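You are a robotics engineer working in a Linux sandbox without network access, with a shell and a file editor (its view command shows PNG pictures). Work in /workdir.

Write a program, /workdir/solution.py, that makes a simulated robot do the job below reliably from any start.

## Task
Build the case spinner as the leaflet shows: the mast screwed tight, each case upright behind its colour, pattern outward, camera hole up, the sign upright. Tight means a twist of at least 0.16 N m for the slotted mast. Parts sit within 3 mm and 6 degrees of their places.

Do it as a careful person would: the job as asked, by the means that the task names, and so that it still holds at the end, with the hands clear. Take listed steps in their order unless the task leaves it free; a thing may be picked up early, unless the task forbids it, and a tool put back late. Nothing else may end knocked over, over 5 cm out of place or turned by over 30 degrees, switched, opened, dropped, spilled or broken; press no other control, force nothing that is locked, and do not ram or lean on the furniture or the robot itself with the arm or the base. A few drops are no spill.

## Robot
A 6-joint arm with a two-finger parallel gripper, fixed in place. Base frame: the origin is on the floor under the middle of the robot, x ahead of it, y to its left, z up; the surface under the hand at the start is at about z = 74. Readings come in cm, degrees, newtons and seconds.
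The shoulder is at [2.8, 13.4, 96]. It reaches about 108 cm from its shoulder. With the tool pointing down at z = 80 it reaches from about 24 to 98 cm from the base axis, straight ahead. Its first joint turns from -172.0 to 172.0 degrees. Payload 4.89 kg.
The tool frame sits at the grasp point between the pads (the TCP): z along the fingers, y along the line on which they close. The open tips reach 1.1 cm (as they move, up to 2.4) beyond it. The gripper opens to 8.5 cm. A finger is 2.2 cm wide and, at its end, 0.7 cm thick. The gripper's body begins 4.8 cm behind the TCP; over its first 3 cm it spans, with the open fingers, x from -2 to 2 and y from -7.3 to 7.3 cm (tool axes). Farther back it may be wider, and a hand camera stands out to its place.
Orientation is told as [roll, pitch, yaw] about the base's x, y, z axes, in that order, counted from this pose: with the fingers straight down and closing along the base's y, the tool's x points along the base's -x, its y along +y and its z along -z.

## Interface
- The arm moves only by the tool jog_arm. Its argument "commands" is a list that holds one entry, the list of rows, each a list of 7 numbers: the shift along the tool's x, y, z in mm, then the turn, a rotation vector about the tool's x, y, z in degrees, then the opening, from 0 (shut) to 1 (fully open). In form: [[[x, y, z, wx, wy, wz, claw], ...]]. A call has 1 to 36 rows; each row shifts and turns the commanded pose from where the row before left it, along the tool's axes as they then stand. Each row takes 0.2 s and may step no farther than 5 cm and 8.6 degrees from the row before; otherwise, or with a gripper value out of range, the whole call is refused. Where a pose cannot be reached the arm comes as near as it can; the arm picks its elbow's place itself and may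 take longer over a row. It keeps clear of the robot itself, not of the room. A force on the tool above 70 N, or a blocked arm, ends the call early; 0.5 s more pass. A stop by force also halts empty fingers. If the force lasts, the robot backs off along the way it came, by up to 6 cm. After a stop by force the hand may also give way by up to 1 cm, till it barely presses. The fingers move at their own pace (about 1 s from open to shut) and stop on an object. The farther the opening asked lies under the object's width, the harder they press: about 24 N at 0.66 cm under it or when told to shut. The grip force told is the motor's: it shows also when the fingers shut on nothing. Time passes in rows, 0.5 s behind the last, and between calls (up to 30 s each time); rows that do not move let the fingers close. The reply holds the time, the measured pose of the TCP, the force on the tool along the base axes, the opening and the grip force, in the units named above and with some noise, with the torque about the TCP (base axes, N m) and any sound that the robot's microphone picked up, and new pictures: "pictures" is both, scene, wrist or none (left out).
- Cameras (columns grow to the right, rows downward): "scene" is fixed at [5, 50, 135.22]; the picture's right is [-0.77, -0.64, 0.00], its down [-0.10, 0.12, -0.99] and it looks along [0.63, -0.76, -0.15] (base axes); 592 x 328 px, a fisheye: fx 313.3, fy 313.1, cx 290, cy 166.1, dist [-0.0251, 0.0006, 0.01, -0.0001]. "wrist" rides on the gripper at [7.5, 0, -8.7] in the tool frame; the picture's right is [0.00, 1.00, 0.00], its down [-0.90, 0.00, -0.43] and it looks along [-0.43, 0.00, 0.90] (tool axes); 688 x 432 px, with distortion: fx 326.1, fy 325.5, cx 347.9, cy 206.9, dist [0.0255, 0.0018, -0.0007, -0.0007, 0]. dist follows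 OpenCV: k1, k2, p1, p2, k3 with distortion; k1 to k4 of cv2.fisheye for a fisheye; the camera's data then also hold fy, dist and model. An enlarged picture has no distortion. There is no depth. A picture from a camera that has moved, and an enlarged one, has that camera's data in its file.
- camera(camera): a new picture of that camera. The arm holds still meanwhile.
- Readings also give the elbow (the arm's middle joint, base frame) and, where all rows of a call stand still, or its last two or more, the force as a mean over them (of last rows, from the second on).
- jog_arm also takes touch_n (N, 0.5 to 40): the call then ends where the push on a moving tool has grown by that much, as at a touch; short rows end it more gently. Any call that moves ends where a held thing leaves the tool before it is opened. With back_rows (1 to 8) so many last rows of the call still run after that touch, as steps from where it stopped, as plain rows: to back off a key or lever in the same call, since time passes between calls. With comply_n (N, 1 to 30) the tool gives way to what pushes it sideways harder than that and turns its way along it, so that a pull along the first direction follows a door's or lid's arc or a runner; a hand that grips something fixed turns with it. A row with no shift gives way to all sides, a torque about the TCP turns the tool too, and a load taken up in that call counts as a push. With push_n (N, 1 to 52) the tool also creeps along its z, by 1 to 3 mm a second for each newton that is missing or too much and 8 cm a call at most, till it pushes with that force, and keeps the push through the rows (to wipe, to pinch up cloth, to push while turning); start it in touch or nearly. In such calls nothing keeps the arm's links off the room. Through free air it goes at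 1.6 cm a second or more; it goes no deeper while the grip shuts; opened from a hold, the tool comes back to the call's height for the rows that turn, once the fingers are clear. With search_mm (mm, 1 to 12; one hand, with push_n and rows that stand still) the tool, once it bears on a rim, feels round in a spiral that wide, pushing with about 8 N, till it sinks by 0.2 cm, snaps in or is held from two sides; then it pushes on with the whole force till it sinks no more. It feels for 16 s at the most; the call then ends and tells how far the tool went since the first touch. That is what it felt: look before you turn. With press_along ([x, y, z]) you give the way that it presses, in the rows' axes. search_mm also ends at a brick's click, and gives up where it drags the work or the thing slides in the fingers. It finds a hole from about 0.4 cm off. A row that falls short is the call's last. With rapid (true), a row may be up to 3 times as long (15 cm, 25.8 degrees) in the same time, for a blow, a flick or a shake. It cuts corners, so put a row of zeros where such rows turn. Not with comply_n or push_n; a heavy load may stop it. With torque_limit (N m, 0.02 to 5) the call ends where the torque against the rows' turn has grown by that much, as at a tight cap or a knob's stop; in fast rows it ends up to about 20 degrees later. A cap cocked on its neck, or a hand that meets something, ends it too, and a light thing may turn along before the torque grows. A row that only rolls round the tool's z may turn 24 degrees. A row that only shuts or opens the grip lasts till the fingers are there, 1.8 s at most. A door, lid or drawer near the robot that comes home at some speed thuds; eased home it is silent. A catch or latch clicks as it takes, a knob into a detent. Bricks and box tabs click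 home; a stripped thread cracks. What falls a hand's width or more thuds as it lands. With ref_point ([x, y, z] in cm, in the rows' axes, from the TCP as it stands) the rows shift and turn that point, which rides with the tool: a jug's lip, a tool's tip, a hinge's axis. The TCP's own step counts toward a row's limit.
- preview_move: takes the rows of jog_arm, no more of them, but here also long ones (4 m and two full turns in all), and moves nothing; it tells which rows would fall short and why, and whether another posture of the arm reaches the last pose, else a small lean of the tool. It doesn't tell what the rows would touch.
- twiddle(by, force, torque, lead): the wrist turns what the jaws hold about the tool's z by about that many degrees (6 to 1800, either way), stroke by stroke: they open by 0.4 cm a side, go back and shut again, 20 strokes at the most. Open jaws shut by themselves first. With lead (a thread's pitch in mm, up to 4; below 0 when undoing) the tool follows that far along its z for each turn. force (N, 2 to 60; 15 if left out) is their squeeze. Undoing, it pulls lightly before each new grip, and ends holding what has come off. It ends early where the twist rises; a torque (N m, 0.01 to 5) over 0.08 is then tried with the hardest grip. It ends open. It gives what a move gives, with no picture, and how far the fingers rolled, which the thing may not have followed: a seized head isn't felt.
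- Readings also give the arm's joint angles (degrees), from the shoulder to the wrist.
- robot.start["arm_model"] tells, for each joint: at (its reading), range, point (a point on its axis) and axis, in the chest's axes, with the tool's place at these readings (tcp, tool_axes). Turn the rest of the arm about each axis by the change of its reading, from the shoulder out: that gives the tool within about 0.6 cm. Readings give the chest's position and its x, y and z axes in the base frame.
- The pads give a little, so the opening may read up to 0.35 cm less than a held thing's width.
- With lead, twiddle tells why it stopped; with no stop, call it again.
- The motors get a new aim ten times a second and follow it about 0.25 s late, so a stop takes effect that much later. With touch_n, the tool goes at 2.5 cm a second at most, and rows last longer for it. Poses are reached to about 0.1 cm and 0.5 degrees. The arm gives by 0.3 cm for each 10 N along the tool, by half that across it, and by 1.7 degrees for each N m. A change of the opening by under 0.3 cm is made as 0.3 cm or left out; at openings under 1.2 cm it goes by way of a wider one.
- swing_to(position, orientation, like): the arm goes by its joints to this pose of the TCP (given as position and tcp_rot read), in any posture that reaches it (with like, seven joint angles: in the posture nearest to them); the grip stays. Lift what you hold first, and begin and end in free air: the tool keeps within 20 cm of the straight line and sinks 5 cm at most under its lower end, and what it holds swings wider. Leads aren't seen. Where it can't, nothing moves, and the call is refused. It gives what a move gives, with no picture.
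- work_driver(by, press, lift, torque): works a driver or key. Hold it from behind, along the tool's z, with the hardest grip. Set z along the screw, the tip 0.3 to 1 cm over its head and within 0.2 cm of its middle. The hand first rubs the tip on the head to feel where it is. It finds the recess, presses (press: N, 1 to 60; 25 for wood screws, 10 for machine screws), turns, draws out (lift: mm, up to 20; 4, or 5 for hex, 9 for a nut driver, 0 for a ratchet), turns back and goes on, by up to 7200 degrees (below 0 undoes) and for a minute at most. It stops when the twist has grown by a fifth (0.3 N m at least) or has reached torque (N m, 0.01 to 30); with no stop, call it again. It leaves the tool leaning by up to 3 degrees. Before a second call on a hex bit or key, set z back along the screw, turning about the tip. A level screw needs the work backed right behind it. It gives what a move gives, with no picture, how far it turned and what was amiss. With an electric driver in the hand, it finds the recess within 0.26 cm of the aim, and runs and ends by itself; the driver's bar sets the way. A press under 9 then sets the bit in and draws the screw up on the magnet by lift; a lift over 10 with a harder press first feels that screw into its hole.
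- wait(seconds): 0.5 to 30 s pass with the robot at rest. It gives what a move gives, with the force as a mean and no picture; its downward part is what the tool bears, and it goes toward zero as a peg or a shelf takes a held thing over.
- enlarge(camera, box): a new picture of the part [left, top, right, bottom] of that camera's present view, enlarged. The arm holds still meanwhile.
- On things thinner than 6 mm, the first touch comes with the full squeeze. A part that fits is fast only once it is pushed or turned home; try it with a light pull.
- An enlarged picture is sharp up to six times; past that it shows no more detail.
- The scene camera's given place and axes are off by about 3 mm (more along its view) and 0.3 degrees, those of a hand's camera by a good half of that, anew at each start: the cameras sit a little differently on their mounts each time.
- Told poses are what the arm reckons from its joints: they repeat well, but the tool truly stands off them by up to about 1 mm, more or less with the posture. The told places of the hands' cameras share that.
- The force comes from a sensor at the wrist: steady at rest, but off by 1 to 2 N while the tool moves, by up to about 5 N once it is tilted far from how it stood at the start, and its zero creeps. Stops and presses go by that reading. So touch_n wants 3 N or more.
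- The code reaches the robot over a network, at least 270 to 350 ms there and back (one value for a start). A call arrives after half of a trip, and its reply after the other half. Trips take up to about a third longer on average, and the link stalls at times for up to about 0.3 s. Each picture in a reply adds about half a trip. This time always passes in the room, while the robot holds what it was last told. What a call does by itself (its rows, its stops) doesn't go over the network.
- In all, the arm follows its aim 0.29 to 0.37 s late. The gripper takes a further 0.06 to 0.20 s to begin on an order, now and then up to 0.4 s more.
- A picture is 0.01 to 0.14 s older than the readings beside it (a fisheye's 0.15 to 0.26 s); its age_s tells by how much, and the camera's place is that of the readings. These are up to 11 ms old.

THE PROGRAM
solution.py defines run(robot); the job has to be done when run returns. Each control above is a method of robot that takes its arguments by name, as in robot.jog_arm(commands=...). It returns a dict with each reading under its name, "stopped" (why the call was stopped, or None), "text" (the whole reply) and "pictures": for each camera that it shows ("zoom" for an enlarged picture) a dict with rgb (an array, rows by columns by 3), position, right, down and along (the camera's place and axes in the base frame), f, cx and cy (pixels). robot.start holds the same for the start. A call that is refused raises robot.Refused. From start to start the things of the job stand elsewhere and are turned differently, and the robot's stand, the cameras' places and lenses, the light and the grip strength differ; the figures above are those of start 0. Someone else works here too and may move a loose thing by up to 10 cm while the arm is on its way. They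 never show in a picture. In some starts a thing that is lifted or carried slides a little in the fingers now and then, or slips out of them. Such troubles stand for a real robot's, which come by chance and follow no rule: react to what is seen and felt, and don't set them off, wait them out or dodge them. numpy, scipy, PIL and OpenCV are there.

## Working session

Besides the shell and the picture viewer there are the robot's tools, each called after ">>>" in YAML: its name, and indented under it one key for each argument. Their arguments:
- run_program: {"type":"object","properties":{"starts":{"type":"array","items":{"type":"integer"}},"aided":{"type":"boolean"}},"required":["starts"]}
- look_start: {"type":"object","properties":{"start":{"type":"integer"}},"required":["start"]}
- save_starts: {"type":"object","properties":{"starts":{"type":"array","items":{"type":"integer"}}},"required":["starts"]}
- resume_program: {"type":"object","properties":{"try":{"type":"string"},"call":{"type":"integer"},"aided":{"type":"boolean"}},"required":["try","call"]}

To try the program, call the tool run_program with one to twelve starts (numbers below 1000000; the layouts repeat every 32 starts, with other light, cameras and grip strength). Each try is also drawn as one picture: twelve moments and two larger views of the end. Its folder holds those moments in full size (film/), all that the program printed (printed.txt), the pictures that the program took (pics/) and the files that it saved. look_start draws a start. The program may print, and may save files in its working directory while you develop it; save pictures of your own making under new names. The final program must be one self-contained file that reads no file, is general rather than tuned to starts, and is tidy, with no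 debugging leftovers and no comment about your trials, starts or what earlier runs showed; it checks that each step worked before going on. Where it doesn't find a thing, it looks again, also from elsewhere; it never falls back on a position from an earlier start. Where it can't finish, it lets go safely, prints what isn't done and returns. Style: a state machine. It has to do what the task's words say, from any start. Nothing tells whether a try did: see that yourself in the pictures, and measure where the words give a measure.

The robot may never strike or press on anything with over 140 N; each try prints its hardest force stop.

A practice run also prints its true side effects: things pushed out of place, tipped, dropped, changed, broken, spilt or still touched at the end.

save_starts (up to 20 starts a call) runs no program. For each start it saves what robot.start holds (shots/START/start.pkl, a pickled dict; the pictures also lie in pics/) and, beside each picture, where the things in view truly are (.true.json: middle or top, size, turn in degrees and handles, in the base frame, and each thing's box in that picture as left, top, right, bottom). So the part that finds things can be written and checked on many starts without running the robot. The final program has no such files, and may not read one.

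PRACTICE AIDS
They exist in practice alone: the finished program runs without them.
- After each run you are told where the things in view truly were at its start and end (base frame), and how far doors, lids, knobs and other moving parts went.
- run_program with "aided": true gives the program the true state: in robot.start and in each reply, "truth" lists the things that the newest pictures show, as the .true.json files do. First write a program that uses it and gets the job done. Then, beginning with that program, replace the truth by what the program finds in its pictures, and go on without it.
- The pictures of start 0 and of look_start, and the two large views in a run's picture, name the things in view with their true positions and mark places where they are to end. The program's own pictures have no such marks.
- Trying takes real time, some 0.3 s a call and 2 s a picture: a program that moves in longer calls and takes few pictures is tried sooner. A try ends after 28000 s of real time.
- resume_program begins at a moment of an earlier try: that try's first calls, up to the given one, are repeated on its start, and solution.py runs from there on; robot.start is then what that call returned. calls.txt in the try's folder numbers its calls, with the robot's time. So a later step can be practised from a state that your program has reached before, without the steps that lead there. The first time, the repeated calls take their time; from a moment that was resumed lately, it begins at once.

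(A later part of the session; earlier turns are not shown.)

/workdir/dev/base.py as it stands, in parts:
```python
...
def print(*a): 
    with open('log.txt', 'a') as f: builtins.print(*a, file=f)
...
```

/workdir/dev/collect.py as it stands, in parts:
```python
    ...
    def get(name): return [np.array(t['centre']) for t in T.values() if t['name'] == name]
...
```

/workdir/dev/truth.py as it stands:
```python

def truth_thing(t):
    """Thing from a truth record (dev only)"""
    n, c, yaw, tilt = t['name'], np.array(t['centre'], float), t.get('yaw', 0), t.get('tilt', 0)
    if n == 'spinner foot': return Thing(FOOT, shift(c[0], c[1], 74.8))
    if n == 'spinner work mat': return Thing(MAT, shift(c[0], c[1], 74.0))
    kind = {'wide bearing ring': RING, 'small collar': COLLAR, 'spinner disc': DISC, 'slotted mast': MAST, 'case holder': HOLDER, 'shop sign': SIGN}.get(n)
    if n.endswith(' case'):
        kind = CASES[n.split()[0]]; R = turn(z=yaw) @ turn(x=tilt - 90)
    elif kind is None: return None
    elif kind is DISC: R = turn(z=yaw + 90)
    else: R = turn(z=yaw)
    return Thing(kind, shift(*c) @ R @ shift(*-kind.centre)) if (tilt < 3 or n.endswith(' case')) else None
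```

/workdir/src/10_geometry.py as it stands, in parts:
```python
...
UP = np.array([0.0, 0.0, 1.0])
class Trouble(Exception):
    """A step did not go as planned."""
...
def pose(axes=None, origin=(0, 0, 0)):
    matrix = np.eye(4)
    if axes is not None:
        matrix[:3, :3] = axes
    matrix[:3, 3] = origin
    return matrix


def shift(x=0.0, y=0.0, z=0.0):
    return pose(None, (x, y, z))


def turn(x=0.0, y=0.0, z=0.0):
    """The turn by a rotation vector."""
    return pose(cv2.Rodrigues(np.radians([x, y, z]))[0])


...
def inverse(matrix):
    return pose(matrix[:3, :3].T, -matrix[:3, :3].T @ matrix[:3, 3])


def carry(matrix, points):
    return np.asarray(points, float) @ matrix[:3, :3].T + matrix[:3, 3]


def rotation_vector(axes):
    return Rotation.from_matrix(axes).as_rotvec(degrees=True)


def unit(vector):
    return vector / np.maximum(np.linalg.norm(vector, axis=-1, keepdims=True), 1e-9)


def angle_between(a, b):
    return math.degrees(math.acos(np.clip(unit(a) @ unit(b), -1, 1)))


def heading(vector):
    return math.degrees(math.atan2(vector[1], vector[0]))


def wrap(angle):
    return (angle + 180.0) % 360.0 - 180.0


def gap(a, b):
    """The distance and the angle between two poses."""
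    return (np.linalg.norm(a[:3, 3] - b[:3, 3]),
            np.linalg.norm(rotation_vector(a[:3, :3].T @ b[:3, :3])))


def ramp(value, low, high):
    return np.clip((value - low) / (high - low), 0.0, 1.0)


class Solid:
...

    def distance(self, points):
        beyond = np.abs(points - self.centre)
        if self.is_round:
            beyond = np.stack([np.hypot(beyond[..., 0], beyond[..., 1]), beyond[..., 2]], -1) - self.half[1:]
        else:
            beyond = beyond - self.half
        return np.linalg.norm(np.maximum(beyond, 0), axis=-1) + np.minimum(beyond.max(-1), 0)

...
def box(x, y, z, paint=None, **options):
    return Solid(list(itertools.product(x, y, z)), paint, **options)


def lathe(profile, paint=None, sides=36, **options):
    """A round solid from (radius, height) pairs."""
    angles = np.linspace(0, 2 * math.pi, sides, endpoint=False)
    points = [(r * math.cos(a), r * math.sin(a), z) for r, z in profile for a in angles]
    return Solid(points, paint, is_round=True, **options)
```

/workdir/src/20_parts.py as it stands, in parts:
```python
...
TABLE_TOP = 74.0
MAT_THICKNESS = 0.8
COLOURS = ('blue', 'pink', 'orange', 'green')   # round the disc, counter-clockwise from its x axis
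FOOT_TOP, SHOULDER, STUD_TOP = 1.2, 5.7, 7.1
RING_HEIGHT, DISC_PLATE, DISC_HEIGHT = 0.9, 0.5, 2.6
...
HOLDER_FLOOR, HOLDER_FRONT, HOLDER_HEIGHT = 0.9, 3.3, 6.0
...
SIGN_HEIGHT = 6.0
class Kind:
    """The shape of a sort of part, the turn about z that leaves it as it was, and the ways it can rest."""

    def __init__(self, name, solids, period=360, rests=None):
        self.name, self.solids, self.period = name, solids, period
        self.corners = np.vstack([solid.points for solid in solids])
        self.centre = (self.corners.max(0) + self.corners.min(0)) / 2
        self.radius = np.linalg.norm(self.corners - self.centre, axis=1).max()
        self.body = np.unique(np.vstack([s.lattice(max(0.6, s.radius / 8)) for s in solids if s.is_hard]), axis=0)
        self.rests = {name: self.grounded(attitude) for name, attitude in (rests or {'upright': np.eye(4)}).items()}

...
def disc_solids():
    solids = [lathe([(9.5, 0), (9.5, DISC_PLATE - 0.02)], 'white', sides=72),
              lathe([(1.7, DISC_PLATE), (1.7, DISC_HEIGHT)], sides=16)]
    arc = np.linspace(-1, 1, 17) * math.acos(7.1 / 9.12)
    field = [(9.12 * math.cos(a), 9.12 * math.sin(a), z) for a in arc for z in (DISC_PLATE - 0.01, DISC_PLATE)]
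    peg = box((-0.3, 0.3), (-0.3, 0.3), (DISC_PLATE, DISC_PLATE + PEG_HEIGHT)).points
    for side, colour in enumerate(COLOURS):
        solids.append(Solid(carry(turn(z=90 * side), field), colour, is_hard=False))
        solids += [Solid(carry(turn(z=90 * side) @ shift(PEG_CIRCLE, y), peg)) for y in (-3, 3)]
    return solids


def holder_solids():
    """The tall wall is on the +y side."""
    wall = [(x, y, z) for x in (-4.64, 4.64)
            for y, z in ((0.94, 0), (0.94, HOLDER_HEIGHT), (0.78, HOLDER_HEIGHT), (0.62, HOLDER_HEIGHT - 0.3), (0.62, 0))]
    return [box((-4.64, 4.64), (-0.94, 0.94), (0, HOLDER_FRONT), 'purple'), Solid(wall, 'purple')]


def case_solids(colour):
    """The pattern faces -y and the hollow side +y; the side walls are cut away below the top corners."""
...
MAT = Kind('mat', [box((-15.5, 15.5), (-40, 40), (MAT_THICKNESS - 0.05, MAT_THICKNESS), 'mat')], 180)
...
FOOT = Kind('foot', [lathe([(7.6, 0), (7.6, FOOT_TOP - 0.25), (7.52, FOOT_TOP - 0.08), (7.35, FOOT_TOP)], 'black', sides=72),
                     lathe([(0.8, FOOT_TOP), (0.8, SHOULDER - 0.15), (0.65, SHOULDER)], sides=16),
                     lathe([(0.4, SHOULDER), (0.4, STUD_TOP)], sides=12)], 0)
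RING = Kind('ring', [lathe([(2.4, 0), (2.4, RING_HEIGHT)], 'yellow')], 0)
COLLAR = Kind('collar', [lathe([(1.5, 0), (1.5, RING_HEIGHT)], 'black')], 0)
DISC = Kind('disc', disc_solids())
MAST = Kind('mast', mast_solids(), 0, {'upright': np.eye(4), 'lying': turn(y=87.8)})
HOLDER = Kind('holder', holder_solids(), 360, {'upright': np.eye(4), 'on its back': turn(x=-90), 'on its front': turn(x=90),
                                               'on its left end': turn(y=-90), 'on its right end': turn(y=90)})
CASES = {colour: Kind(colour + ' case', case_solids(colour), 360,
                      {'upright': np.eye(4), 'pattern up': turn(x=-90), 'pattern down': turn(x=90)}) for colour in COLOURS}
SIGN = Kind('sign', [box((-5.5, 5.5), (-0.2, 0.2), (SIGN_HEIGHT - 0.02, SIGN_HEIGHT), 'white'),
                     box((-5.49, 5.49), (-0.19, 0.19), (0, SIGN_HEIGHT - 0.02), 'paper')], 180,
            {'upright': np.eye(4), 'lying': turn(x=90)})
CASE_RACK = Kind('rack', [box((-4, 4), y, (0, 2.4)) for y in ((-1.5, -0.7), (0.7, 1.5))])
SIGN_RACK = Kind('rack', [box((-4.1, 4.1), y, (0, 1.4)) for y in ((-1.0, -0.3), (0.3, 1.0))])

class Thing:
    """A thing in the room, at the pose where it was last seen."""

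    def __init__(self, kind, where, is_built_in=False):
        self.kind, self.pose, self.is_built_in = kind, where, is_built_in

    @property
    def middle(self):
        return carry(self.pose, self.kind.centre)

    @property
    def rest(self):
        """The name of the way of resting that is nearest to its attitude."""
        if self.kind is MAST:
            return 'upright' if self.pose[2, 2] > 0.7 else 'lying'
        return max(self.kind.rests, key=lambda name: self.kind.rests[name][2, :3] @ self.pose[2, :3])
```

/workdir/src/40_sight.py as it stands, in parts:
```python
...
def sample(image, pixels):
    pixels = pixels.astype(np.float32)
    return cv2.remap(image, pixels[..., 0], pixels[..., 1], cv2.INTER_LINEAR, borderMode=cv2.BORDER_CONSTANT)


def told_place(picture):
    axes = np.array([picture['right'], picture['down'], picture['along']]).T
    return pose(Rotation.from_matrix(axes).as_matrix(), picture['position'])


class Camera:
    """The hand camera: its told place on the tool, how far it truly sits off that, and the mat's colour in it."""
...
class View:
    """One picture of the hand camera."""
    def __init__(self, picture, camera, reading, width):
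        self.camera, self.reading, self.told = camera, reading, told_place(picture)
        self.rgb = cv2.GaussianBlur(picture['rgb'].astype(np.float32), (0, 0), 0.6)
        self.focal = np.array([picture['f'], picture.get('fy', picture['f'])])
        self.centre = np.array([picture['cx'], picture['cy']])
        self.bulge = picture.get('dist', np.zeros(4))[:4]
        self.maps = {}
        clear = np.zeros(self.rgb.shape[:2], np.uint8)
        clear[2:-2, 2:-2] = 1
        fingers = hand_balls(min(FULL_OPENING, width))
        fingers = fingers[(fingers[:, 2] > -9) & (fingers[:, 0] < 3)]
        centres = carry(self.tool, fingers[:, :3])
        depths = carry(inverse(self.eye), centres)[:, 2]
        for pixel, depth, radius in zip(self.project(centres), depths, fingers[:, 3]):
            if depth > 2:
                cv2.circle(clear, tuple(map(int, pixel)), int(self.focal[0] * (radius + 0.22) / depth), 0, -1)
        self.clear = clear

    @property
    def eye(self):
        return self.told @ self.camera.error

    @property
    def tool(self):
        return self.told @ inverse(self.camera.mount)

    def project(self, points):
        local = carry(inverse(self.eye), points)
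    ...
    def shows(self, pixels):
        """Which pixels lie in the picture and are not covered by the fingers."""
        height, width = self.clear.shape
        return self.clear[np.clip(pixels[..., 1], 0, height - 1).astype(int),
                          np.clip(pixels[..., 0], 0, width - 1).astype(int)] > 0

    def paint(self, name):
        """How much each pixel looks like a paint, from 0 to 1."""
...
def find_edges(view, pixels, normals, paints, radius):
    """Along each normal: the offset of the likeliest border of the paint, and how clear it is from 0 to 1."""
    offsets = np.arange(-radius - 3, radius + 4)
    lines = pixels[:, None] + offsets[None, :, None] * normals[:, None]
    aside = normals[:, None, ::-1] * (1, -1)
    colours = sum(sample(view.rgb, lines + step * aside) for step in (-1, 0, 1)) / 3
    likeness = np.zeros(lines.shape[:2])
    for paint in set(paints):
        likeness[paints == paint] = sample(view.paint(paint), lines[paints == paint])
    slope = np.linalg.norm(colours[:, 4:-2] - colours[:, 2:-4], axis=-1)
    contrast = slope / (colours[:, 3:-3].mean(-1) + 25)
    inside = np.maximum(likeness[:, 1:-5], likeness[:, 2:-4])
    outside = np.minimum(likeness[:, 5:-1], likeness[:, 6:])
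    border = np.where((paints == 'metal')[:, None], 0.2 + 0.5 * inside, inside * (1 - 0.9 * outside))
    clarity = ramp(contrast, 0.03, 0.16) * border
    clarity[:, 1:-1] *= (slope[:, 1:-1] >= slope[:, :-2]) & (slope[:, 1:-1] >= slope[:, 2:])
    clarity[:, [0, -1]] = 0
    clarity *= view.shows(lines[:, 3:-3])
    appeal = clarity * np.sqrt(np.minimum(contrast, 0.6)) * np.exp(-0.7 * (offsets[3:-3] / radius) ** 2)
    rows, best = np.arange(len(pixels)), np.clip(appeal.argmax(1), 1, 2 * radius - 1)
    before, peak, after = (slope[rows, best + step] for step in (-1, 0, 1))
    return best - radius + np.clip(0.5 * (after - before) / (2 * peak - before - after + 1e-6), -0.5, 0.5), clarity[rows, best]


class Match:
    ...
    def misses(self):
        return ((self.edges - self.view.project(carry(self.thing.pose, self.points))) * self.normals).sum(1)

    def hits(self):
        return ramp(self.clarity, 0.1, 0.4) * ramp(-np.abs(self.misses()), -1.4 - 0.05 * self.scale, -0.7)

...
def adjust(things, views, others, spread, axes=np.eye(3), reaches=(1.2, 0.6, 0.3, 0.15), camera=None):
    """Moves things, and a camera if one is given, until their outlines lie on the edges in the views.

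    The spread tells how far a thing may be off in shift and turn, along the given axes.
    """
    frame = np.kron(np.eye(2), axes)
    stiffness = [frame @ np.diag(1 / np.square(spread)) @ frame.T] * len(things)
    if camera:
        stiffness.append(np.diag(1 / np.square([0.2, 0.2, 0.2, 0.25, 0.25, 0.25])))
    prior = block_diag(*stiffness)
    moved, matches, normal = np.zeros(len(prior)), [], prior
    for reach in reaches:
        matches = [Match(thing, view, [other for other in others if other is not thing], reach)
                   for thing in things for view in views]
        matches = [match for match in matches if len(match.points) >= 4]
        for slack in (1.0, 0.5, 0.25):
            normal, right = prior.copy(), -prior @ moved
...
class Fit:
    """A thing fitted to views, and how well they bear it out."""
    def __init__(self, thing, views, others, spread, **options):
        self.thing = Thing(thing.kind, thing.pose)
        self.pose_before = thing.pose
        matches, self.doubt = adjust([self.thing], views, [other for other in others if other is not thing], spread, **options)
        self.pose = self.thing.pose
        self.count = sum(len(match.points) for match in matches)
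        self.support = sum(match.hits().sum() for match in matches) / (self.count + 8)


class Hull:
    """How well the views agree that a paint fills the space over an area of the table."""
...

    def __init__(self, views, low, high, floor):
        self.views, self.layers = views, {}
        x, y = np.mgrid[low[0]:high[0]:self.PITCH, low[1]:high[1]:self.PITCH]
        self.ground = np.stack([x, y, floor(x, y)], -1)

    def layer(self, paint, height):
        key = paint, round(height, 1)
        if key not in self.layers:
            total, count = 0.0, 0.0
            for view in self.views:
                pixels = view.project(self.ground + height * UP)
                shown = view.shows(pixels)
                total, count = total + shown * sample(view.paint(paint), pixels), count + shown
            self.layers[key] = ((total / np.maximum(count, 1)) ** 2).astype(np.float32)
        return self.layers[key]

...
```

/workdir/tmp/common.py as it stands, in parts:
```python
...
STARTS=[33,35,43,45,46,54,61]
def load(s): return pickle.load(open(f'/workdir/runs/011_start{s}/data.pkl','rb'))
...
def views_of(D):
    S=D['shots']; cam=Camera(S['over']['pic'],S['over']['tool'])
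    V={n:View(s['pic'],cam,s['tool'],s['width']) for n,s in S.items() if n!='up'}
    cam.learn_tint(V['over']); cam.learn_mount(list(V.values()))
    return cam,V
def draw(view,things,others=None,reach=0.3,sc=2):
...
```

View /workdir/tmp/a.png

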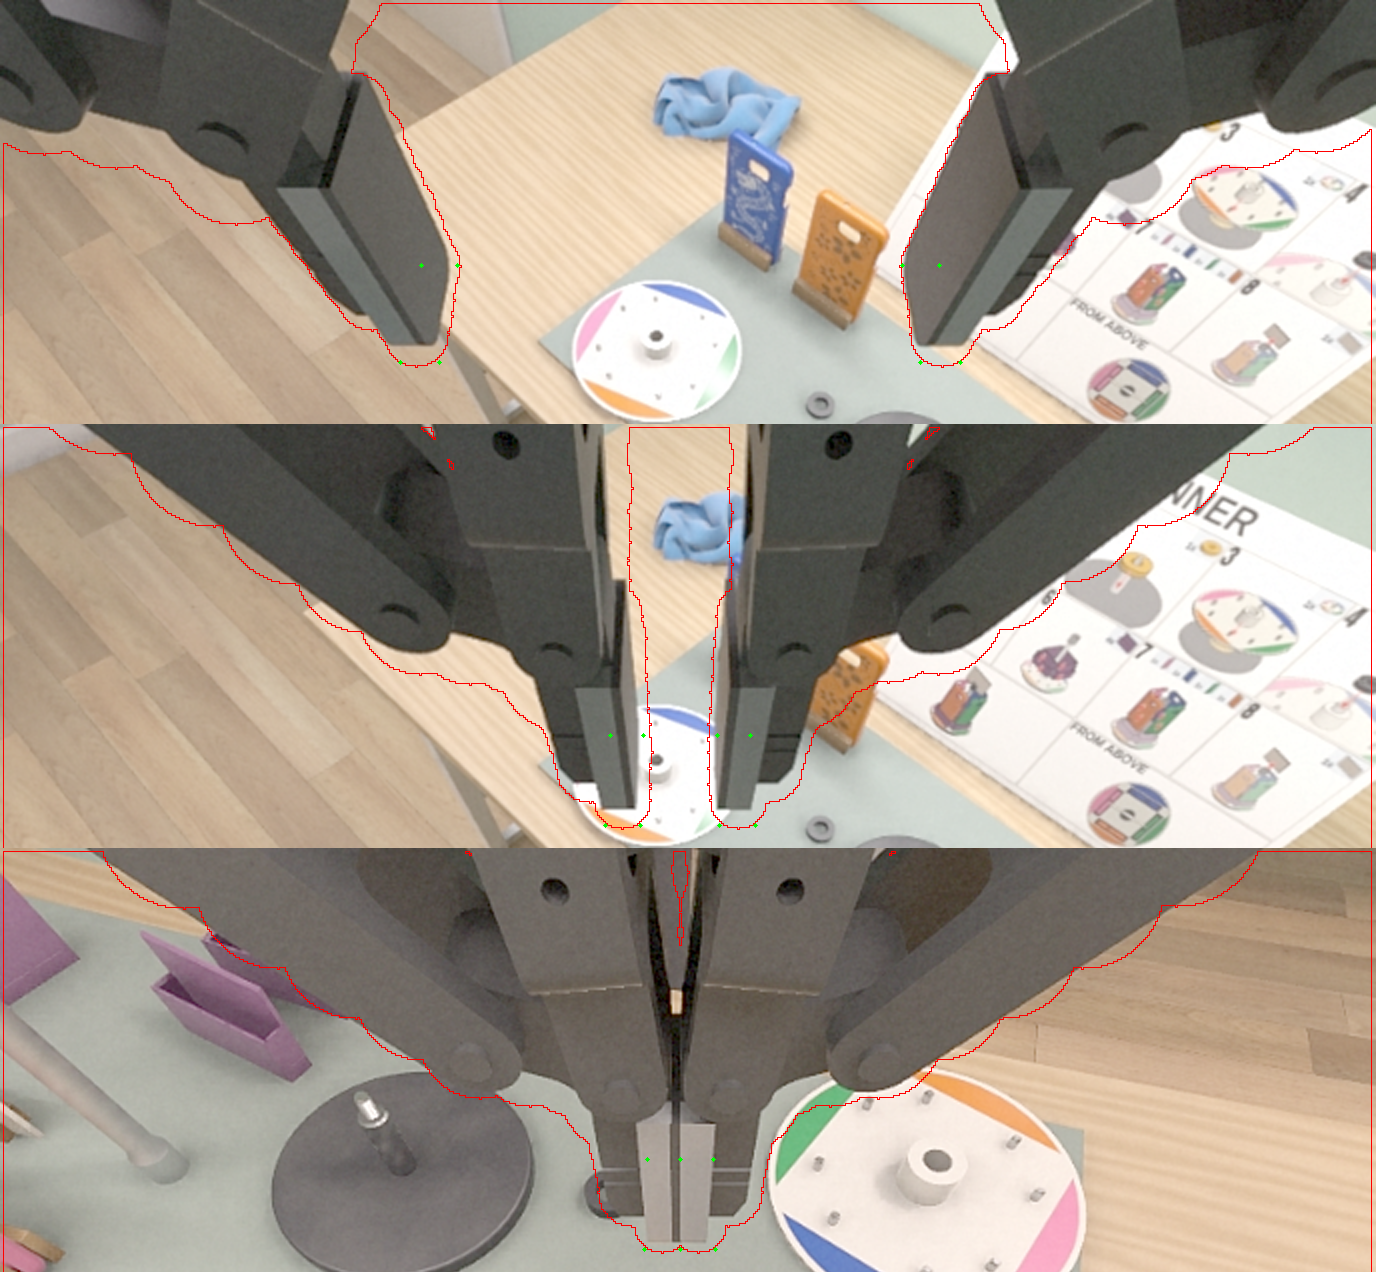

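```bash
cd /workdir && python - <<'E'
p='/workdir/src/40_sight.py'; s=open(p).read()
s=s.replace("clear[2:-2, 2:-2] = 1","clear[2:int(0.92 * len(clear)), 2:-2] = 1").replace("(radius + 0.22)","(radius + 0.27)")
open(p,'w').write(s)
E
cat >> tmp/common.py <<'E'
NOM=pose(np.array([[0,1,0],[-np.cos(np.radians(25.49)),0,-np.sin(np.radians(25.49))],[-np.sin(np.radians(25.49)),0,np.cos(np.radians(25.49))]]).T,(7.5,0,-8.7))
def zoom_view(path,tint,width=8.5):
    r=pickle.load(open(path,'rb')); p=list(r['pictures'].values())[-1]; T=told_place(p)@inverse(NOM)
    cam=Camera(p,T); cam.tint=tint; return View(p,cam,T,width),r.get('truth')
def racks(things):
    out=[]
    for t in things:
        if t.kind in CASES.values() or t.kind is SIGN:
            out.append(Thing(SIGN_RACK if t.kind is SIGN else CASE_RACK, shift(*t.pose[:2,3],74.8)@turn(z=heading(t.pose[:3,0]))))
    return out
def wire(im,view,thing,sc,col=(255,0,255)):
    im=np.ascontiguousarray(im[::-1,::-1])
    for so in thing.kind.solids:
        P=(view.project(carry(thing.pose,so.points))+.5)*sc-.5
        cv2.polylines(im,[cv2.convexHull(P.astype(np.float32)).round().astype(np.int32)],True,col,1)
    return np.ascontiguousarray(im[::-1,::-1])
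E
ls runs/009_start11; cat > tmp/t4.py <<'E'
exec(open('/workdir/tmp/common.py').read())
ims=[]
for f,name in (('005_start4/case1','orange'),('005_start4/case2','blue'),('009_start11/b1','orange'),('009_start11/b2','blue'),('009_start11/b3','orange'),('009_start11/b4','orange'),('005_start4/sign1','sign'),('005_start4/case3','orange')):
    v,tr=zoom_view(f'/workdir/runs/{f}.pkl',(-.06,-.05) if '005' in f else (0.02,-.12))
    G=[t for t in map(truth_thing,tr) if t]; R=racks(G)
    g=[t for t in G if t.kind.name.startswith(name)]
    if not g: print('no',f); continue
    g=g[0]; F=Fit(g,[v],G+R,(.3,.3,.3,1,1,1),reaches=(.5,.3,.15)); print(f,F.thing.middle-g.middle,rotation_vector((F.pose@inverse(g.pose))[:3,:3]),round(F.support,2)); g.pose=F.pose
    im=draw(v,[g],G+R,sc=1)
    for r in R: im=wire(im,v,r,1)
    o=np.zeros((440,690,3),np.uint8); o[:im.shape[0],:im.shape[1]]=im[:440,:690]; ims.append(o)
while len(ims)%2: ims.append(ims[0]*0)
cv2.imwrite('/workdir/tmp/a.png',np.vstack([np.hstack(ims[i:i+2]) for i in range(0,len(ims),2)]))
E
python tmp/t4.py
```

```text
b1.pkl
b2.pkl
b3.pkl
b4.pkl
calls.txt
film
film.png
h0.pkl
h1.pkl
h2.pkl
h3.pkl
log.txt
pics
printed.txt
solution.py
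005_start4/case1 [-0.15  0.23  0.19] [ 0.1  -0.02  0.01] 0.89
005_start4/case2 [0.27 0.47 0.01] [-0.04  0.3  -0.17] 0.74
009_start11/b1 [ 0.02  0.1  -0.11] [0.15 0.21 0.15] 0.55
009_start11/b2 [ 0.25  0.02 -0.22] [-0.23 -1.42 -2.04] 0.31
009_start11/b3 [0. 0. 0.] [0. 0. 0.] 0.0
009_start11/b4 [0. 0. 0.] [0. 0. 0.] 0.0
005_start4/sign1 [ 0.1   0.21 -0.  ] [-0.11 -0.39 -0.27] 0.93
005_start4/case3 [0.06 0.22 0.13] [-0.03 -0.17  0.02] 0.45
```

View /workdir/tmp/a.png

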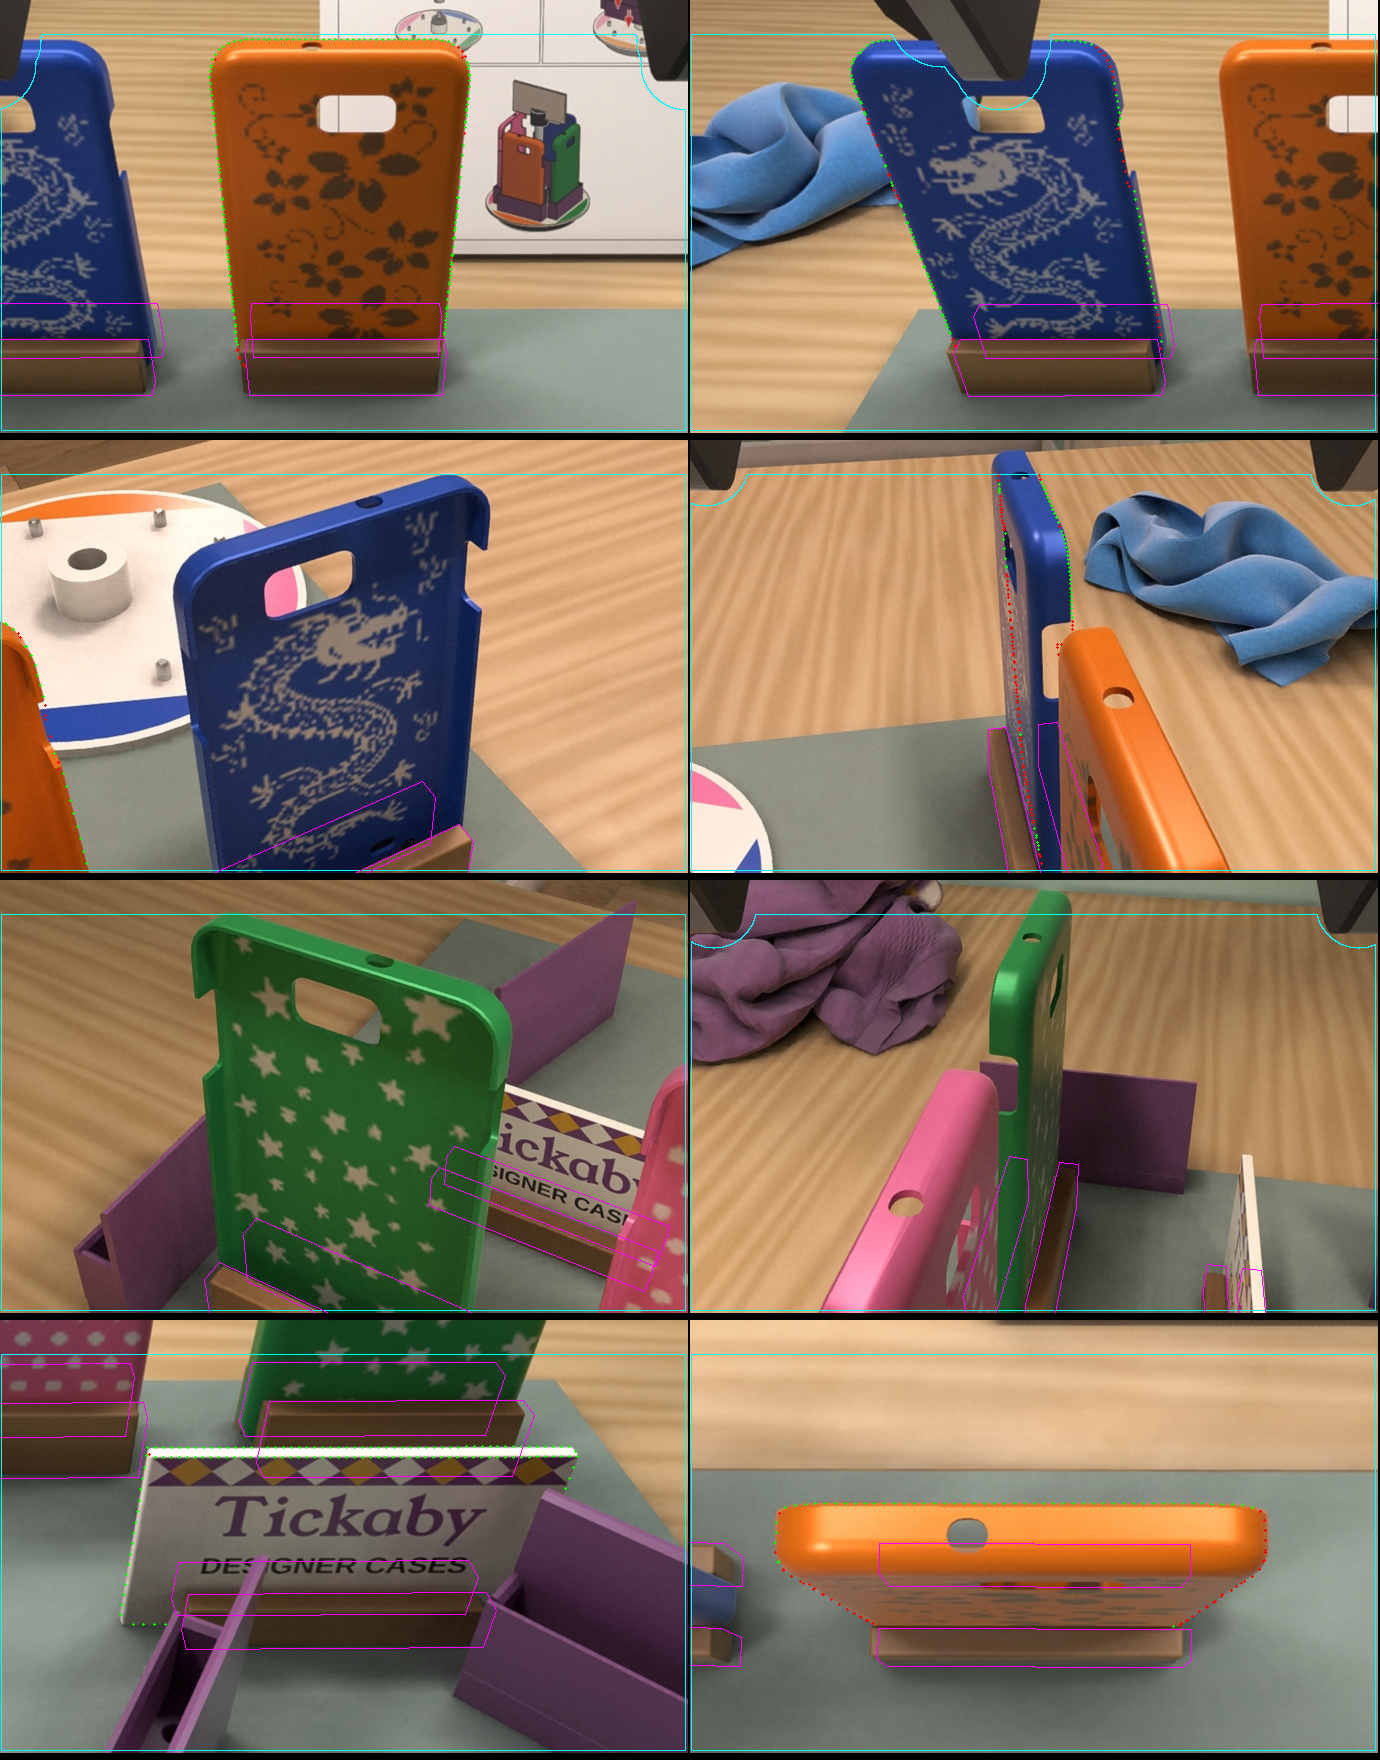

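```bash
cd /workdir && python - <<'E'
p='/workdir/src/40_sight.py'; s=open(p).read()
s=s.replace("border = np.where((paints == 'metal')[:, None], 0.2 + 0.5 * inside, inside * (1 - 0.9 * outside))",
"border = np.where((paints == 'metal')[:, None], 0.25 + 0.5 * inside, (0.2 + 0.8 * inside) * (1 - 0.9 * outside))")
s=s.replace("ramp(self.clarity, 0.1, 0.4)","ramp(self.clarity, 0.12, 0.35)")
open(p,'w').write(s)
E
cat > tmp/t5.py <<'E'
exec(open('/workdir/tmp/common.py').read())
import collections
acc=collections.defaultdict(list); P=collections.defaultdict(list)
for st in STARTS:
    D=load(st); cam,V=views_of(D)
    T=[t for t in map(truth_thing,D['truth']) if t]
    G=[Thing(t.kind,t.pose) for t in T]; R=racks(G)
    get=lambda k:[t for t in G if t.kind is k]
    adjust(get(DISC)+get(FOOT),list(V.values()),G+R,(1,1,.1,.2,.2,5),camera=cam)
    off=get(FOOT)[0].middle-[t for t in T if t.kind is FOOT][0].middle
    print(st,'err',cam.error[:3,3],rotation_vector(cam.error[:3,:3]),'off',off)
    for t,g in zip(T,G):
        name='case' if 'case' in g.kind.name else g.kind.name
        g.pose=shift(*off*[1,1,0])@t.pose
        m,_=adjust([g],list(V.values()),G+R,(1,1,.5,3,3,10),reaches=(.6,.3,.2,.15))
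        P[g.kind.name].append(np.r_[g.middle-t.middle-off*[1,1,0],rotation_vector((g.pose@inverse(t.pose))[:3,:3]),sum(x.hits().sum() for x in m)/sum(len(x.points) for x in m)])
        for x in m:
            eye=x.view.eye; W=carry(g.pose,x.points); L=carry(inverse(eye),W)
            n=unit(np.c_[x.normals,-(x.normals*L[:,:2]).sum(1)/L[:,2]])@eye[:3,:3].T@g.pose[:3,:3]
            ms=x.misses()*L[:,2]/326
            for p,nn,mm,c,z in zip(x.points,n,ms,x.clarity,L[:,2]):
                if c<0.3 or z>42: continue
                if g.kind.period==0 or g.kind is DISC: key=(round(np.hypot(*p[:2]),1) if g.kind is not DISC else (9.5 if np.hypot(*p[:2])>9.3 else 9.1 if np.hypot(*p[:2])>9.05 else 7.1),round(p[2]) if g.kind is MAST else round(p[2],1))
                else:
                    k=np.abs(nn).argmax(); key=('xyz'[k]+'+-'[int(nn[k]<0)],)+tuple(round(float(abs(p[i]) if i==0 else p[i]),1) if i==k or (i==1) else '' for i in range(3))
                acc[name,key].append(mm)
for k,v in P.items(): v=np.array(v); print(f'{k:12s}',v.mean(0),v.std(0))
last=None
for (name,key),v in sorted(acc.items(),key=lambda a:(a[0][0],str(a[0][1]))):
    if len(v)>(400 if name in('case','holder') else 150): print(('\n'+name if name!=last else ''),tuple(float(k) if not isinstance(k,str) else k for k in key if not isinstance(k,str) or k),'%.3f'%np.median(v),end=';'); last=name
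E
python tmp/t5.py
```

```text
33 err [ 0.12 -0.01 -0.28] [-0.27  0.1   0.09] off [ 0.15 -0.06  0.04]
35 err [ 0.01 -0.19  0.56] [ 0.07  0.07 -0.04] off [ 0.09 -0.13  0.06]
43 err [ 0.14 -0.02 -0.28] [ 0.07 -0.03 -0.1 ] off [0.04 0.18 0.05]
45 err [-0.05 -0.06 -0.11] [-0.29  0.    0.19] off [0.01 0.16 0.04]
46 err [-0.01 -0.08 -0.11] [-0.26  0.32  0.03] off [-0.    0.02  0.09]
54 err [-0.06 -0.01 -0.1 ] [-0.08  0.02 -0.01] off [0.02 0.06 0.06]
61 err [-0.   -0.06 -0.26] [-0.26  0.13  0.04] off [0.06 0.1  0.02]
ring         [-0.04 -0.01  0.08  0.31 -0.12  0.97  0.86] [0.01 0.02 0.02 0.34 0.21 5.03 0.02]
collar       [-0.04 -0.01  0.05 -0.65  0.67 -3.02  0.95] [0.02 0.01 0.02 0.48 0.61 2.89 0.02]
holder       [-0.05 -0.01 -0.01  0.   -0.16  0.    0.79] [0.04 0.02 0.06 0.48 0.47 0.31 0.04]
orange case  [ 0.01 -0.   -0.01 -0.04 -0.2  -0.29  0.77] [0.03 0.02 0.02 0.06 0.08 0.15 0.02]
green case   [-0.01 -0.03 -0.02  0.03 -0.1  -0.02  0.8 ] [0.03 0.03 0.02 0.05 0.05 0.06 0.03]
blue case    [ 0.    0.    0.02 -0.08 -0.3  -0.36  0.76] [0.03 0.02 0.03 0.1  0.12 0.2  0.03]
pink case    [-0.02 -0.02 -0.02  0.04 -0.01 -0.12  0.84] [0.02 0.02 0.02 0.05 0.05 0.15 0.02]
disc         [-0.02  0.01 -0.05 -0.34  0.13 -0.02  0.87] [0.03 0.02 0.03 0.13 0.15 0.28 0.03]
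sign         [-0.02 -0.01 -0.01 -0.06 -0.32  0.04  0.91] [0.03 0.02 0.03 0.09 0.23 0.05 0.02]
mast         [-0.03 -0.01 -0.   -0.01  0.06  3.72  0.86] [0.02 0.01 0.02 0.04 0.08 5.36 0.01]
foot         [ 0.02  0.    0.05 -0.11  0.64 -0.45  0.97] [0.   0.   0.02 0.14 0.12 2.2  0.01]
mat          [ 0.05  0.09 -0.14 -0.09  0.37 -0.02  0.88] [0.01 0.03 0.03 0.03 0.07 0.06 0.03]

case ('x+', 4.2, -0.1) -0.001; ('x+', 4.2, -0.2) -0.008; ('x+', 4.2, -0.3) -0.012; ('x+', 4.2, -0.4) -0.007; ('x+', 4.2, 0.4) -0.034; ('x-', 4.2, -0.1) -0.018; ('x-', 4.2, -0.2) -0.013; ('x-', 4.2, -0.3) -0.014; ('x-', 4.2, -0.4) -0.022; ('y+', 0.6) -0.010; ('y-', -0.5) -0.020; ('y-', -0.6) -0.006;
collar (1.5, 0.0) -0.005; (1.5, 0.9) -0.000;
disc (7.1, 0.5) 0.006; (9.1, 0.5) -0.024; (9.5, 0.0) -0.103; (9.5, 0.5) 0.013;
foot (7.5, 1.1) -0.012; (7.6, 0.0) -0.016; (7.6, 0.9) 0.008; (7.6, 1.0) 0.010;
holder ('x+', 4.6, 0.9) 0.001; ('x-', 4.6, 0.9) -0.001; ('y+', 0.9) -0.012; ('y-', -0.9) -0.024; ('y-', 0.6) -0.004; ('y-', 0.8) -0.052;
mast (0.8, 10.0) -0.003; (0.8, 11.0) -0.008; (0.8, 4.0) -0.006; (0.8, 5.0) -0.005; (0.8, 6.0) -0.005; (0.8, 7.0) -0.006; (0.8, 8.0) -0.001; (0.8, 9.0) -0.003; (1.1, 0.0) 0.022; (1.1, 2.0) -0.041; (1.6, 13.0) -0.019; (1.6, 14.0) -0.014; (1.6, 15.0) -0.004; (1.6, 16.0) -0.013;
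mat ('y-', -40.0) -0.018;
ring (2.4, -0.0) -0.013; (2.4, 0.9) -0.002;
sign ('x-', 5.5, -0.2) -0.020; ('y+', 0.2) -0.003; ('y-', -0.2) -0.003; ('z+', 0.2, 6.0) 0.008; ('z-', -0.2, 6.0) 0.008;
```

```bash
cd /workdir && python - <<'E'
p='/workdir/src/20_parts.py'; s=open(p).read()
s=s.replace("""    solids = [lathe([(9.5, 0), (9.5, DISC_PLATE - 0.02)], 'white', sides=72),
""","""    solids = [lathe([(9.49, 0), (9.49, DISC_PLATE - 0.03)], sides=24),
              lathe([(9.51, DISC_PLATE - 0.03), (9.51, DISC_PLATE - 0.01)], 'white', sides=72, is_hard=False),
""")
s=s.replace("((0.94, 0), (0.94, HOLDER_HEIGHT), (0.78, HOLDER_HEIGHT), (0.62, HOLDER_HEIGHT - 0.3), (0.62, 0))","((0.93, 0), (0.93, HOLDER_HEIGHT), (0.8, HOLDER_HEIGHT), (0.63, HOLDER_HEIGHT - 0.3), (0.63, 0))").replace("(-0.94, 0.94), (0, HOLDER_FRONT)","(-0.93, 0.93), (0, HOLDER_FRONT)")
s=s.replace("def __init__(self, name, solids, period=360, rests=None):\n        self.name, self.solids, self.period = name, solids, period","def __init__(self, name, solids, period=360, rests=None, rack=None):\n        self.name, self.solids, self.period, self.rack = name, solids, period, rack")
a=s.index("CASES = {colour"); b=s.index("class Thing")
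s=s[:a]+'''CASE_RACK = Kind('rack', [box((-4.1, 4.1), y, (0, 2.4)) for y in ((-1.5, -0.7), (0.7, 1.5))])
SIGN_RACK = Kind('rack', [box((-4.1, 4.1), y, (0, 1.4)) for y in ((-1.0, -0.3), (0.3, 1.0))])
CASES = {colour: Kind(colour + ' case', case_solids(colour), 360,
                      {'upright': np.eye(4), 'pattern up': turn(x=-90), 'pattern down': turn(x=90)}, CASE_RACK)
         for colour in COLOURS}
SIGN = Kind('sign', [box((-5.5, 5.5), (-0.2, 0.2), (SIGN_HEIGHT - 0.02, SIGN_HEIGHT), 'white', is_hard=False),
                     box((-5.49, 5.49), (-0.19, 0.19), (0, SIGN_HEIGHT - 0.02), 'paper')], 180,
            {'upright': np.eye(4), 'lying': turn(x=90)}, SIGN_RACK)
NEEDED = {FOOT: 1, DISC: 1, **{case: 1 for case in CASES.values()}, SIGN: 1, MAST: 1, HOLDER: 4, RING: 1, COLLAR: 1}


'''+s[b:]
s=s.replace("""    @property
    def rest(self):""","""    def distance(self, points):
        local = carry(inverse(self.pose), points)
        return np.min([solid.distance(local) for solid in self.kind.solids if solid.is_hard], axis=0)

    @property
    def rest(self):""")
open(p,'w').write(s)
p='/workdir/src/40_sight.py'; s=open(p).read()
s=s.replace("[0.2, 0.2, 0.2, 0.25, 0.25, 0.25]","[0.2, 0.2, 0.4, 0.25, 0.25, 0.25]")
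s=s.replace("""    def __init__(self, views, low, high, floor):
        self.views, self.layers = views, {}
""","""    def __init__(self, views, low, high, floor, screens):
        self.views, self.layers = views, {}
        self.open = [view.clear.astype(np.float32) for view in views]
        for (view, mask), thing in itertools.product(zip(views, self.open), screens):
            for solid in thing.kind.solids:
                corners = carry(thing.pose, solid.points)
                if carry(inverse(view.eye), corners)[:, 2].min() > 2:
                    cv2.fillConvexPoly(mask, cv2.convexHull(view.project(corners).round().astype(np.int32)), 0)
""")
s=s.replace("""            for view in self.views:
                pixels = view.project(self.ground + height * UP)
                shown = view.shows(pixels)
""","""            for view, mask in zip(self.views, self.open):
                pixels = view.project(self.ground + height * UP)
                shown = sample(mask, pixels)
""")
s=s.replace("""        self.thing = Thing(thing.kind, thing.pose)
        self.pose_before = thing.pose
""","""        self.thing = Thing(thing.kind, thing.pose)
""")
open(p,'w').write(s)
E
cat > src/50_world.py <<'E'


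# --------------------------------------------------------------------------
# What is known of the table
# --------------------------------------------------------------------------

LOOSELY = (1.5, 1.5, 0.6, 5.0, 5.0, 15.0)       # how far a guess may be off, in shift and turn
LEVEL = (1.0, 1.0, 0.12, 0.15, 0.15, 10.0)      # the same for a thing that stands flat
WELL_SEEN = 0.5


class World:
    """The things that were found, and the means to find them."""

    def __init__(self):
        self.things = []

    def every(self, kind):
        return [thing for thing in self.things if thing.kind is kind]

    def the(self, kind):
        if not self.every(kind):
            raise Trouble(f'the {kind.name} is not in sight')
        return self.every(kind)[0]

    def missing(self):
        return [kind for kind, count in NEEDED.items() if len(self.every(kind)) < count]

    def floor(self, x, y):
        """The height of what a thing would rest on."""
        height = np.full(np.shape(x), TABLE_TOP)
        for kind, top in ((MAT, MAT_THICKNESS), (FOOT, FOOT_TOP), (DISC, DISC_PLATE)):
            for thing in self.every(kind):
                local = carry(inverse(thing.pose), np.stack([x, y, 0 * x + thing.pose[2, 3]], -1))
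                local[..., 2] = kind.solids[0].centre[2]
                height = np.where(kind.solids[0].distance(local) < 0, np.maximum(height, thing.pose[2, 3] + top), height)
        return height

    def rack_for(self, thing):
        """The rack that an upright case or sign must be standing in, unless that is known already."""
        place = thing.pose[:3, 3]
        if (thing.kind.rack is None or thing.rest != 'upright'
                or any(math.dist(rack.pose[:3, 3], place) < 4 for rack in self.every(thing.kind.rack))):
            return []
        return [Thing(thing.kind.rack, shift(*place) @ turn(z=heading(thing.pose[:3, 0])))]

    def settle(self, thing, views, **options):
        """Fits a loose thing to views; one that is all but level is taken to stand flat."""
        others = [other for other in self.things if other is not thing] + self.rack_for(thing)
        fit = Fit(thing, views, others, LOOSELY, **options)
        flat = fit.thing.levelled()
        if thing.kind.rack or gap(flat.pose, fit.pose)[1] > 4:
            return fit
        level = Fit(flat, views, others, LEVEL, reaches=(0.4, 0.2, 0.15))
        return level if level.support > fit.support - 0.05 else fit

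    def is_taken(self, thing):
        """Tells whether another thing is known to be in this one's place."""
        body = carry(thing.pose, thing.kind.body)
        return any((other.distance(body) < 0.05).mean() > 0.12 for other in self.things
                   if other.kind in NEEDED and other is not thing and math.dist(other.middle, thing.middle) < 20)

    def search(self, kind, views, low, high):
        """Adds the things of a kind that are missing and that the views show over an area."""
        wanted = NEEDED.get(kind, 1) - len(self.every(kind))
        screens = [thing for thing in self.things if thing.kind not in (MAT, FOOT, DISC)]
        guesses = Hull(views, low, high, self.floor, screens).guesses(kind, 4 + (8 if kind is HOLDER else 2) * wanted)
        fits = [self.settle(Thing(kind, guess), views, reaches=(1.5, 0.8, 0.4, 0.2)) for guess in guesses]
        for _ in range(wanted):
            fits = [fit for fit in fits if fit.support > WELL_SEEN - 0.1 and not self.is_taken(fit.thing)]
            fits = [self.settle(fit.thing, views, reaches=(0.5, 0.2)) for fit in fits]
            best = max(fits, key=lambda fit: fit.support, default=None)
            if best is None or best.support < WELL_SEEN:
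                break
            fits.remove(best)
            self.things += [best.thing] + self.rack_for(best.thing)

    def search_all(self, views):
        """Searches the mat and the table round it for all that is missing."""
        middle = self.the(MAT).middle[:2]
        for kind in self.missing():
            self.search(kind, views, middle - (27, 56), middle + (25, 56))
E
python - <<'E'
p='/workdir/src/20_parts.py'; s=open(p).read()
s+='''
    def levelled(self):
        """The same thing, tilted about its middle to lie exactly as its way of resting has it."""
        if self.kind is MAST and self.rest == 'lying':
            axis = self.pose[:3, 2]
            now, meant = axis, carry(turn(z=heading(axis)), MAST.rests['lying'][:3, 2])
        else:
            now, meant = self.pose[:3, :3] @ self.kind.rests[self.rest][2, :3], UP
        tilt = turn(*unit(np.cross(now, meant)) * angle_between(now, meant))
        return Thing(self.kind, shift(*self.middle) @ tilt @ shift(*-self.middle) @ self.pose)
'''
open(p,'w').write(s)
E
cat >> dev/truth.py <<'E'

TRUE_NAMES = {'ring': 'wide bearing ring', 'collar': 'small collar', 'disc': 'spinner disc', 'mast': 'slotted mast', 'holder': 'case holder', 'sign': 'shop sign', 'foot': 'spinner foot', 'mat': 'spinner work mat', 'blue case': 'blue dragon case', 'pink case': 'pink dotted case', 'green case': 'green star case', 'orange case': 'orange flower case'}
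def nearest_truth(thing, truth):
    c = [t for t in truth if t['name'] == TRUE_NAMES.get(thing.kind.name)]
    return min(c, key=lambda t: math.dist(t['centre'], thing.middle)) if c else None
E
cat > tmp/t6.py <<'E'
exec(open('/workdir/tmp/common.py').read())
for st in STARTS:
    D=load(st); cam,V=views_of(D); W=World(); t0=time.process_time()
    W.search(MAT,[V['over']],(45,-50),(100,70)); print(st,'mat',[(t.middle,round(heading(t.pose[:3,0]),1)) for t in W.things],round(time.process_time()-t0,1))
    S=[V[n] for n in V if n[0]=='s']
    W.search_all(S); print('  missing',[k.name for k in W.missing()],round(time.process_time()-t0,1))
    o=[]
    for t in W.things:
        tr=nearest_truth(t,D['truth'])
        if not tr: continue
        f=Fit(t,S,W.things,LEVEL,reaches=(.2,)); d=math.dist(t.middle,tr['centre']); dy=wrap(heading(t.pose[:3,0])-tr['yaw']-(90 if t.kind is DISC else 0))
        bad=(d>0.8 and t.kind is not MAT) or (t.kind.period==360 and abs(dy)>2) or t.rest!='upright' or f.support<0.6
        if bad: o.append(f'{t.kind.name} d={d:.2f} dy={dy:.0f} {t.rest} tilt={angle_between(t.pose[:3,2],UP):.0f}/{tr["tilt"]} s={f.support:.2f}')
    print('  ',' | '.join(o))
E
time python tmp/t6.py
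```

```text
33 mat [(array([69.73, 11.09, 74.25]), 0.0)] 0.8
  missing ['sign'] 13.4
   blue case d=0.40 dy=180 upright tilt=4/92 s=0.70 | pink case d=0.45 dy=180 upright tilt=1/92 s=0.74 | green case d=0.58 dy=179 upright tilt=2/92 s=0.69 | holder d=0.52 dy=0 on its front tilt=90/90 s=0.73 | holder d=0.53 dy=-0 upright tilt=0/0 s=0.60 | holder d=0.44 dy=-0 upright tilt=2/0 s=0.60 | holder d=0.28 dy=-0 upright tilt=0/0 s=0.56
35 mat [(array([64.43, 11.28, 75.22]), -0.1)] 0.7
  missing ['sign'] 13.6
   blue case d=0.61 dy=180 upright tilt=2/92 s=0.84 | orange case d=0.67 dy=-175 upright tilt=2/92 s=0.68 | green case d=0.55 dy=-180 upright tilt=1/92 s=0.79 | mast d=0.74 dy=-77 lying tilt=85/88 s=0.54
43 mat [(array([59.67,  6.64, 74.38]), -0.0)] 0.8
  missing ['sign'] 13.9
   mat d=1.24 dy=90 upright tilt=0/0 s=0.49 | blue case d=0.23 dy=-180 upright tilt=5/92 s=0.76 | pink case d=0.09 dy=180 upright tilt=1/92 s=0.68 | orange case d=0.17 dy=180 upright tilt=4/92 s=0.71 | green case d=0.34 dy=-0 upright tilt=2/92 s=0.54 | holder d=0.26 dy=1 upright tilt=0/0 s=0.60
45 mat [(array([64.19, 16.61, 74.46]), 0.3)] 0.7
  missing ['sign'] 13.4
   blue case d=0.47 dy=180 upright tilt=0/92 s=0.83 | orange case d=0.35 dy=179 upright tilt=1/92 s=0.76 | green case d=0.30 dy=179 upright tilt=2/92 s=0.78
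46 mat [(array([64.36, 11.07, 74.54]), 179.9)] 0.7
  missing ['sign'] 12.6
   mat d=1.15 dy=-90 upright tilt=0/0 s=0.43 | blue case d=0.27 dy=180 upright tilt=4/92 s=0.71 | pink case d=0.27 dy=180 upright tilt=0/92 s=0.67 | orange case d=0.30 dy=-180 upright tilt=4/92 s=0.70 | green case d=0.39 dy=179 upright tilt=2/92 s=0.65 | holder d=0.31 dy=-1 on its front tilt=90/90 s=0.71 | holder d=0.20 dy=-3 upright tilt=0/0 s=0.52
54 mat [(array([64.43, 21.59, 74.51]), -0.1)] 0.7
  missing ['sign'] 13.5
   blue case d=0.22 dy=180 upright tilt=2/92 s=0.83 | pink case d=0.11 dy=180 upright tilt=2/92 s=0.83 | orange case d=0.17 dy=179 upright tilt=2/92 s=0.77 | green case d=0.10 dy=180 upright tilt=2/92 s=0.82
61 mat [(array([64.5 ,  6.43, 74.37]), -0.1)] 0.7
  missing ['sign', 'mast'] 13.5
   blue case d=0.27 dy=180 upright tilt=4/92 s=0.74 | green case d=0.27 dy=179 upright tilt=2/92 s=0.70 | holder d=0.17 dy=0 on its back tilt=90/90 s=0.78
real	1m38.515s
user	1m36.401s
sys	0m0.365s
```

```bash
cd /workdir && cat > tmp/t2.py <<'E'
exec(open('/workdir/tmp/common.py').read())
ims=[]
for st,n,p in ((33,'s5','paper'),(33,'s6','paper'),(61,'s4','metal'),(61,'s3','metal')):
    cam,V=views_of(load(st))
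    m=np.stack([V[n].paint(p),V[n].paint('white' if p=='paper' else 'black'),V[n].paint(p)],-1)
    ims+= [V[n].rgb.astype(np.uint8)[::-1,::-1,::-1],(m*255).astype(np.uint8)[::-1,::-1]]
cv2.imwrite('/workdir/tmp/a.png',np.vstack([np.hstack(ims[i:i+2])[100:] for i in range(0,len(ims),2)]))
E
python tmp/t2.py
```

```text
(no output)
```

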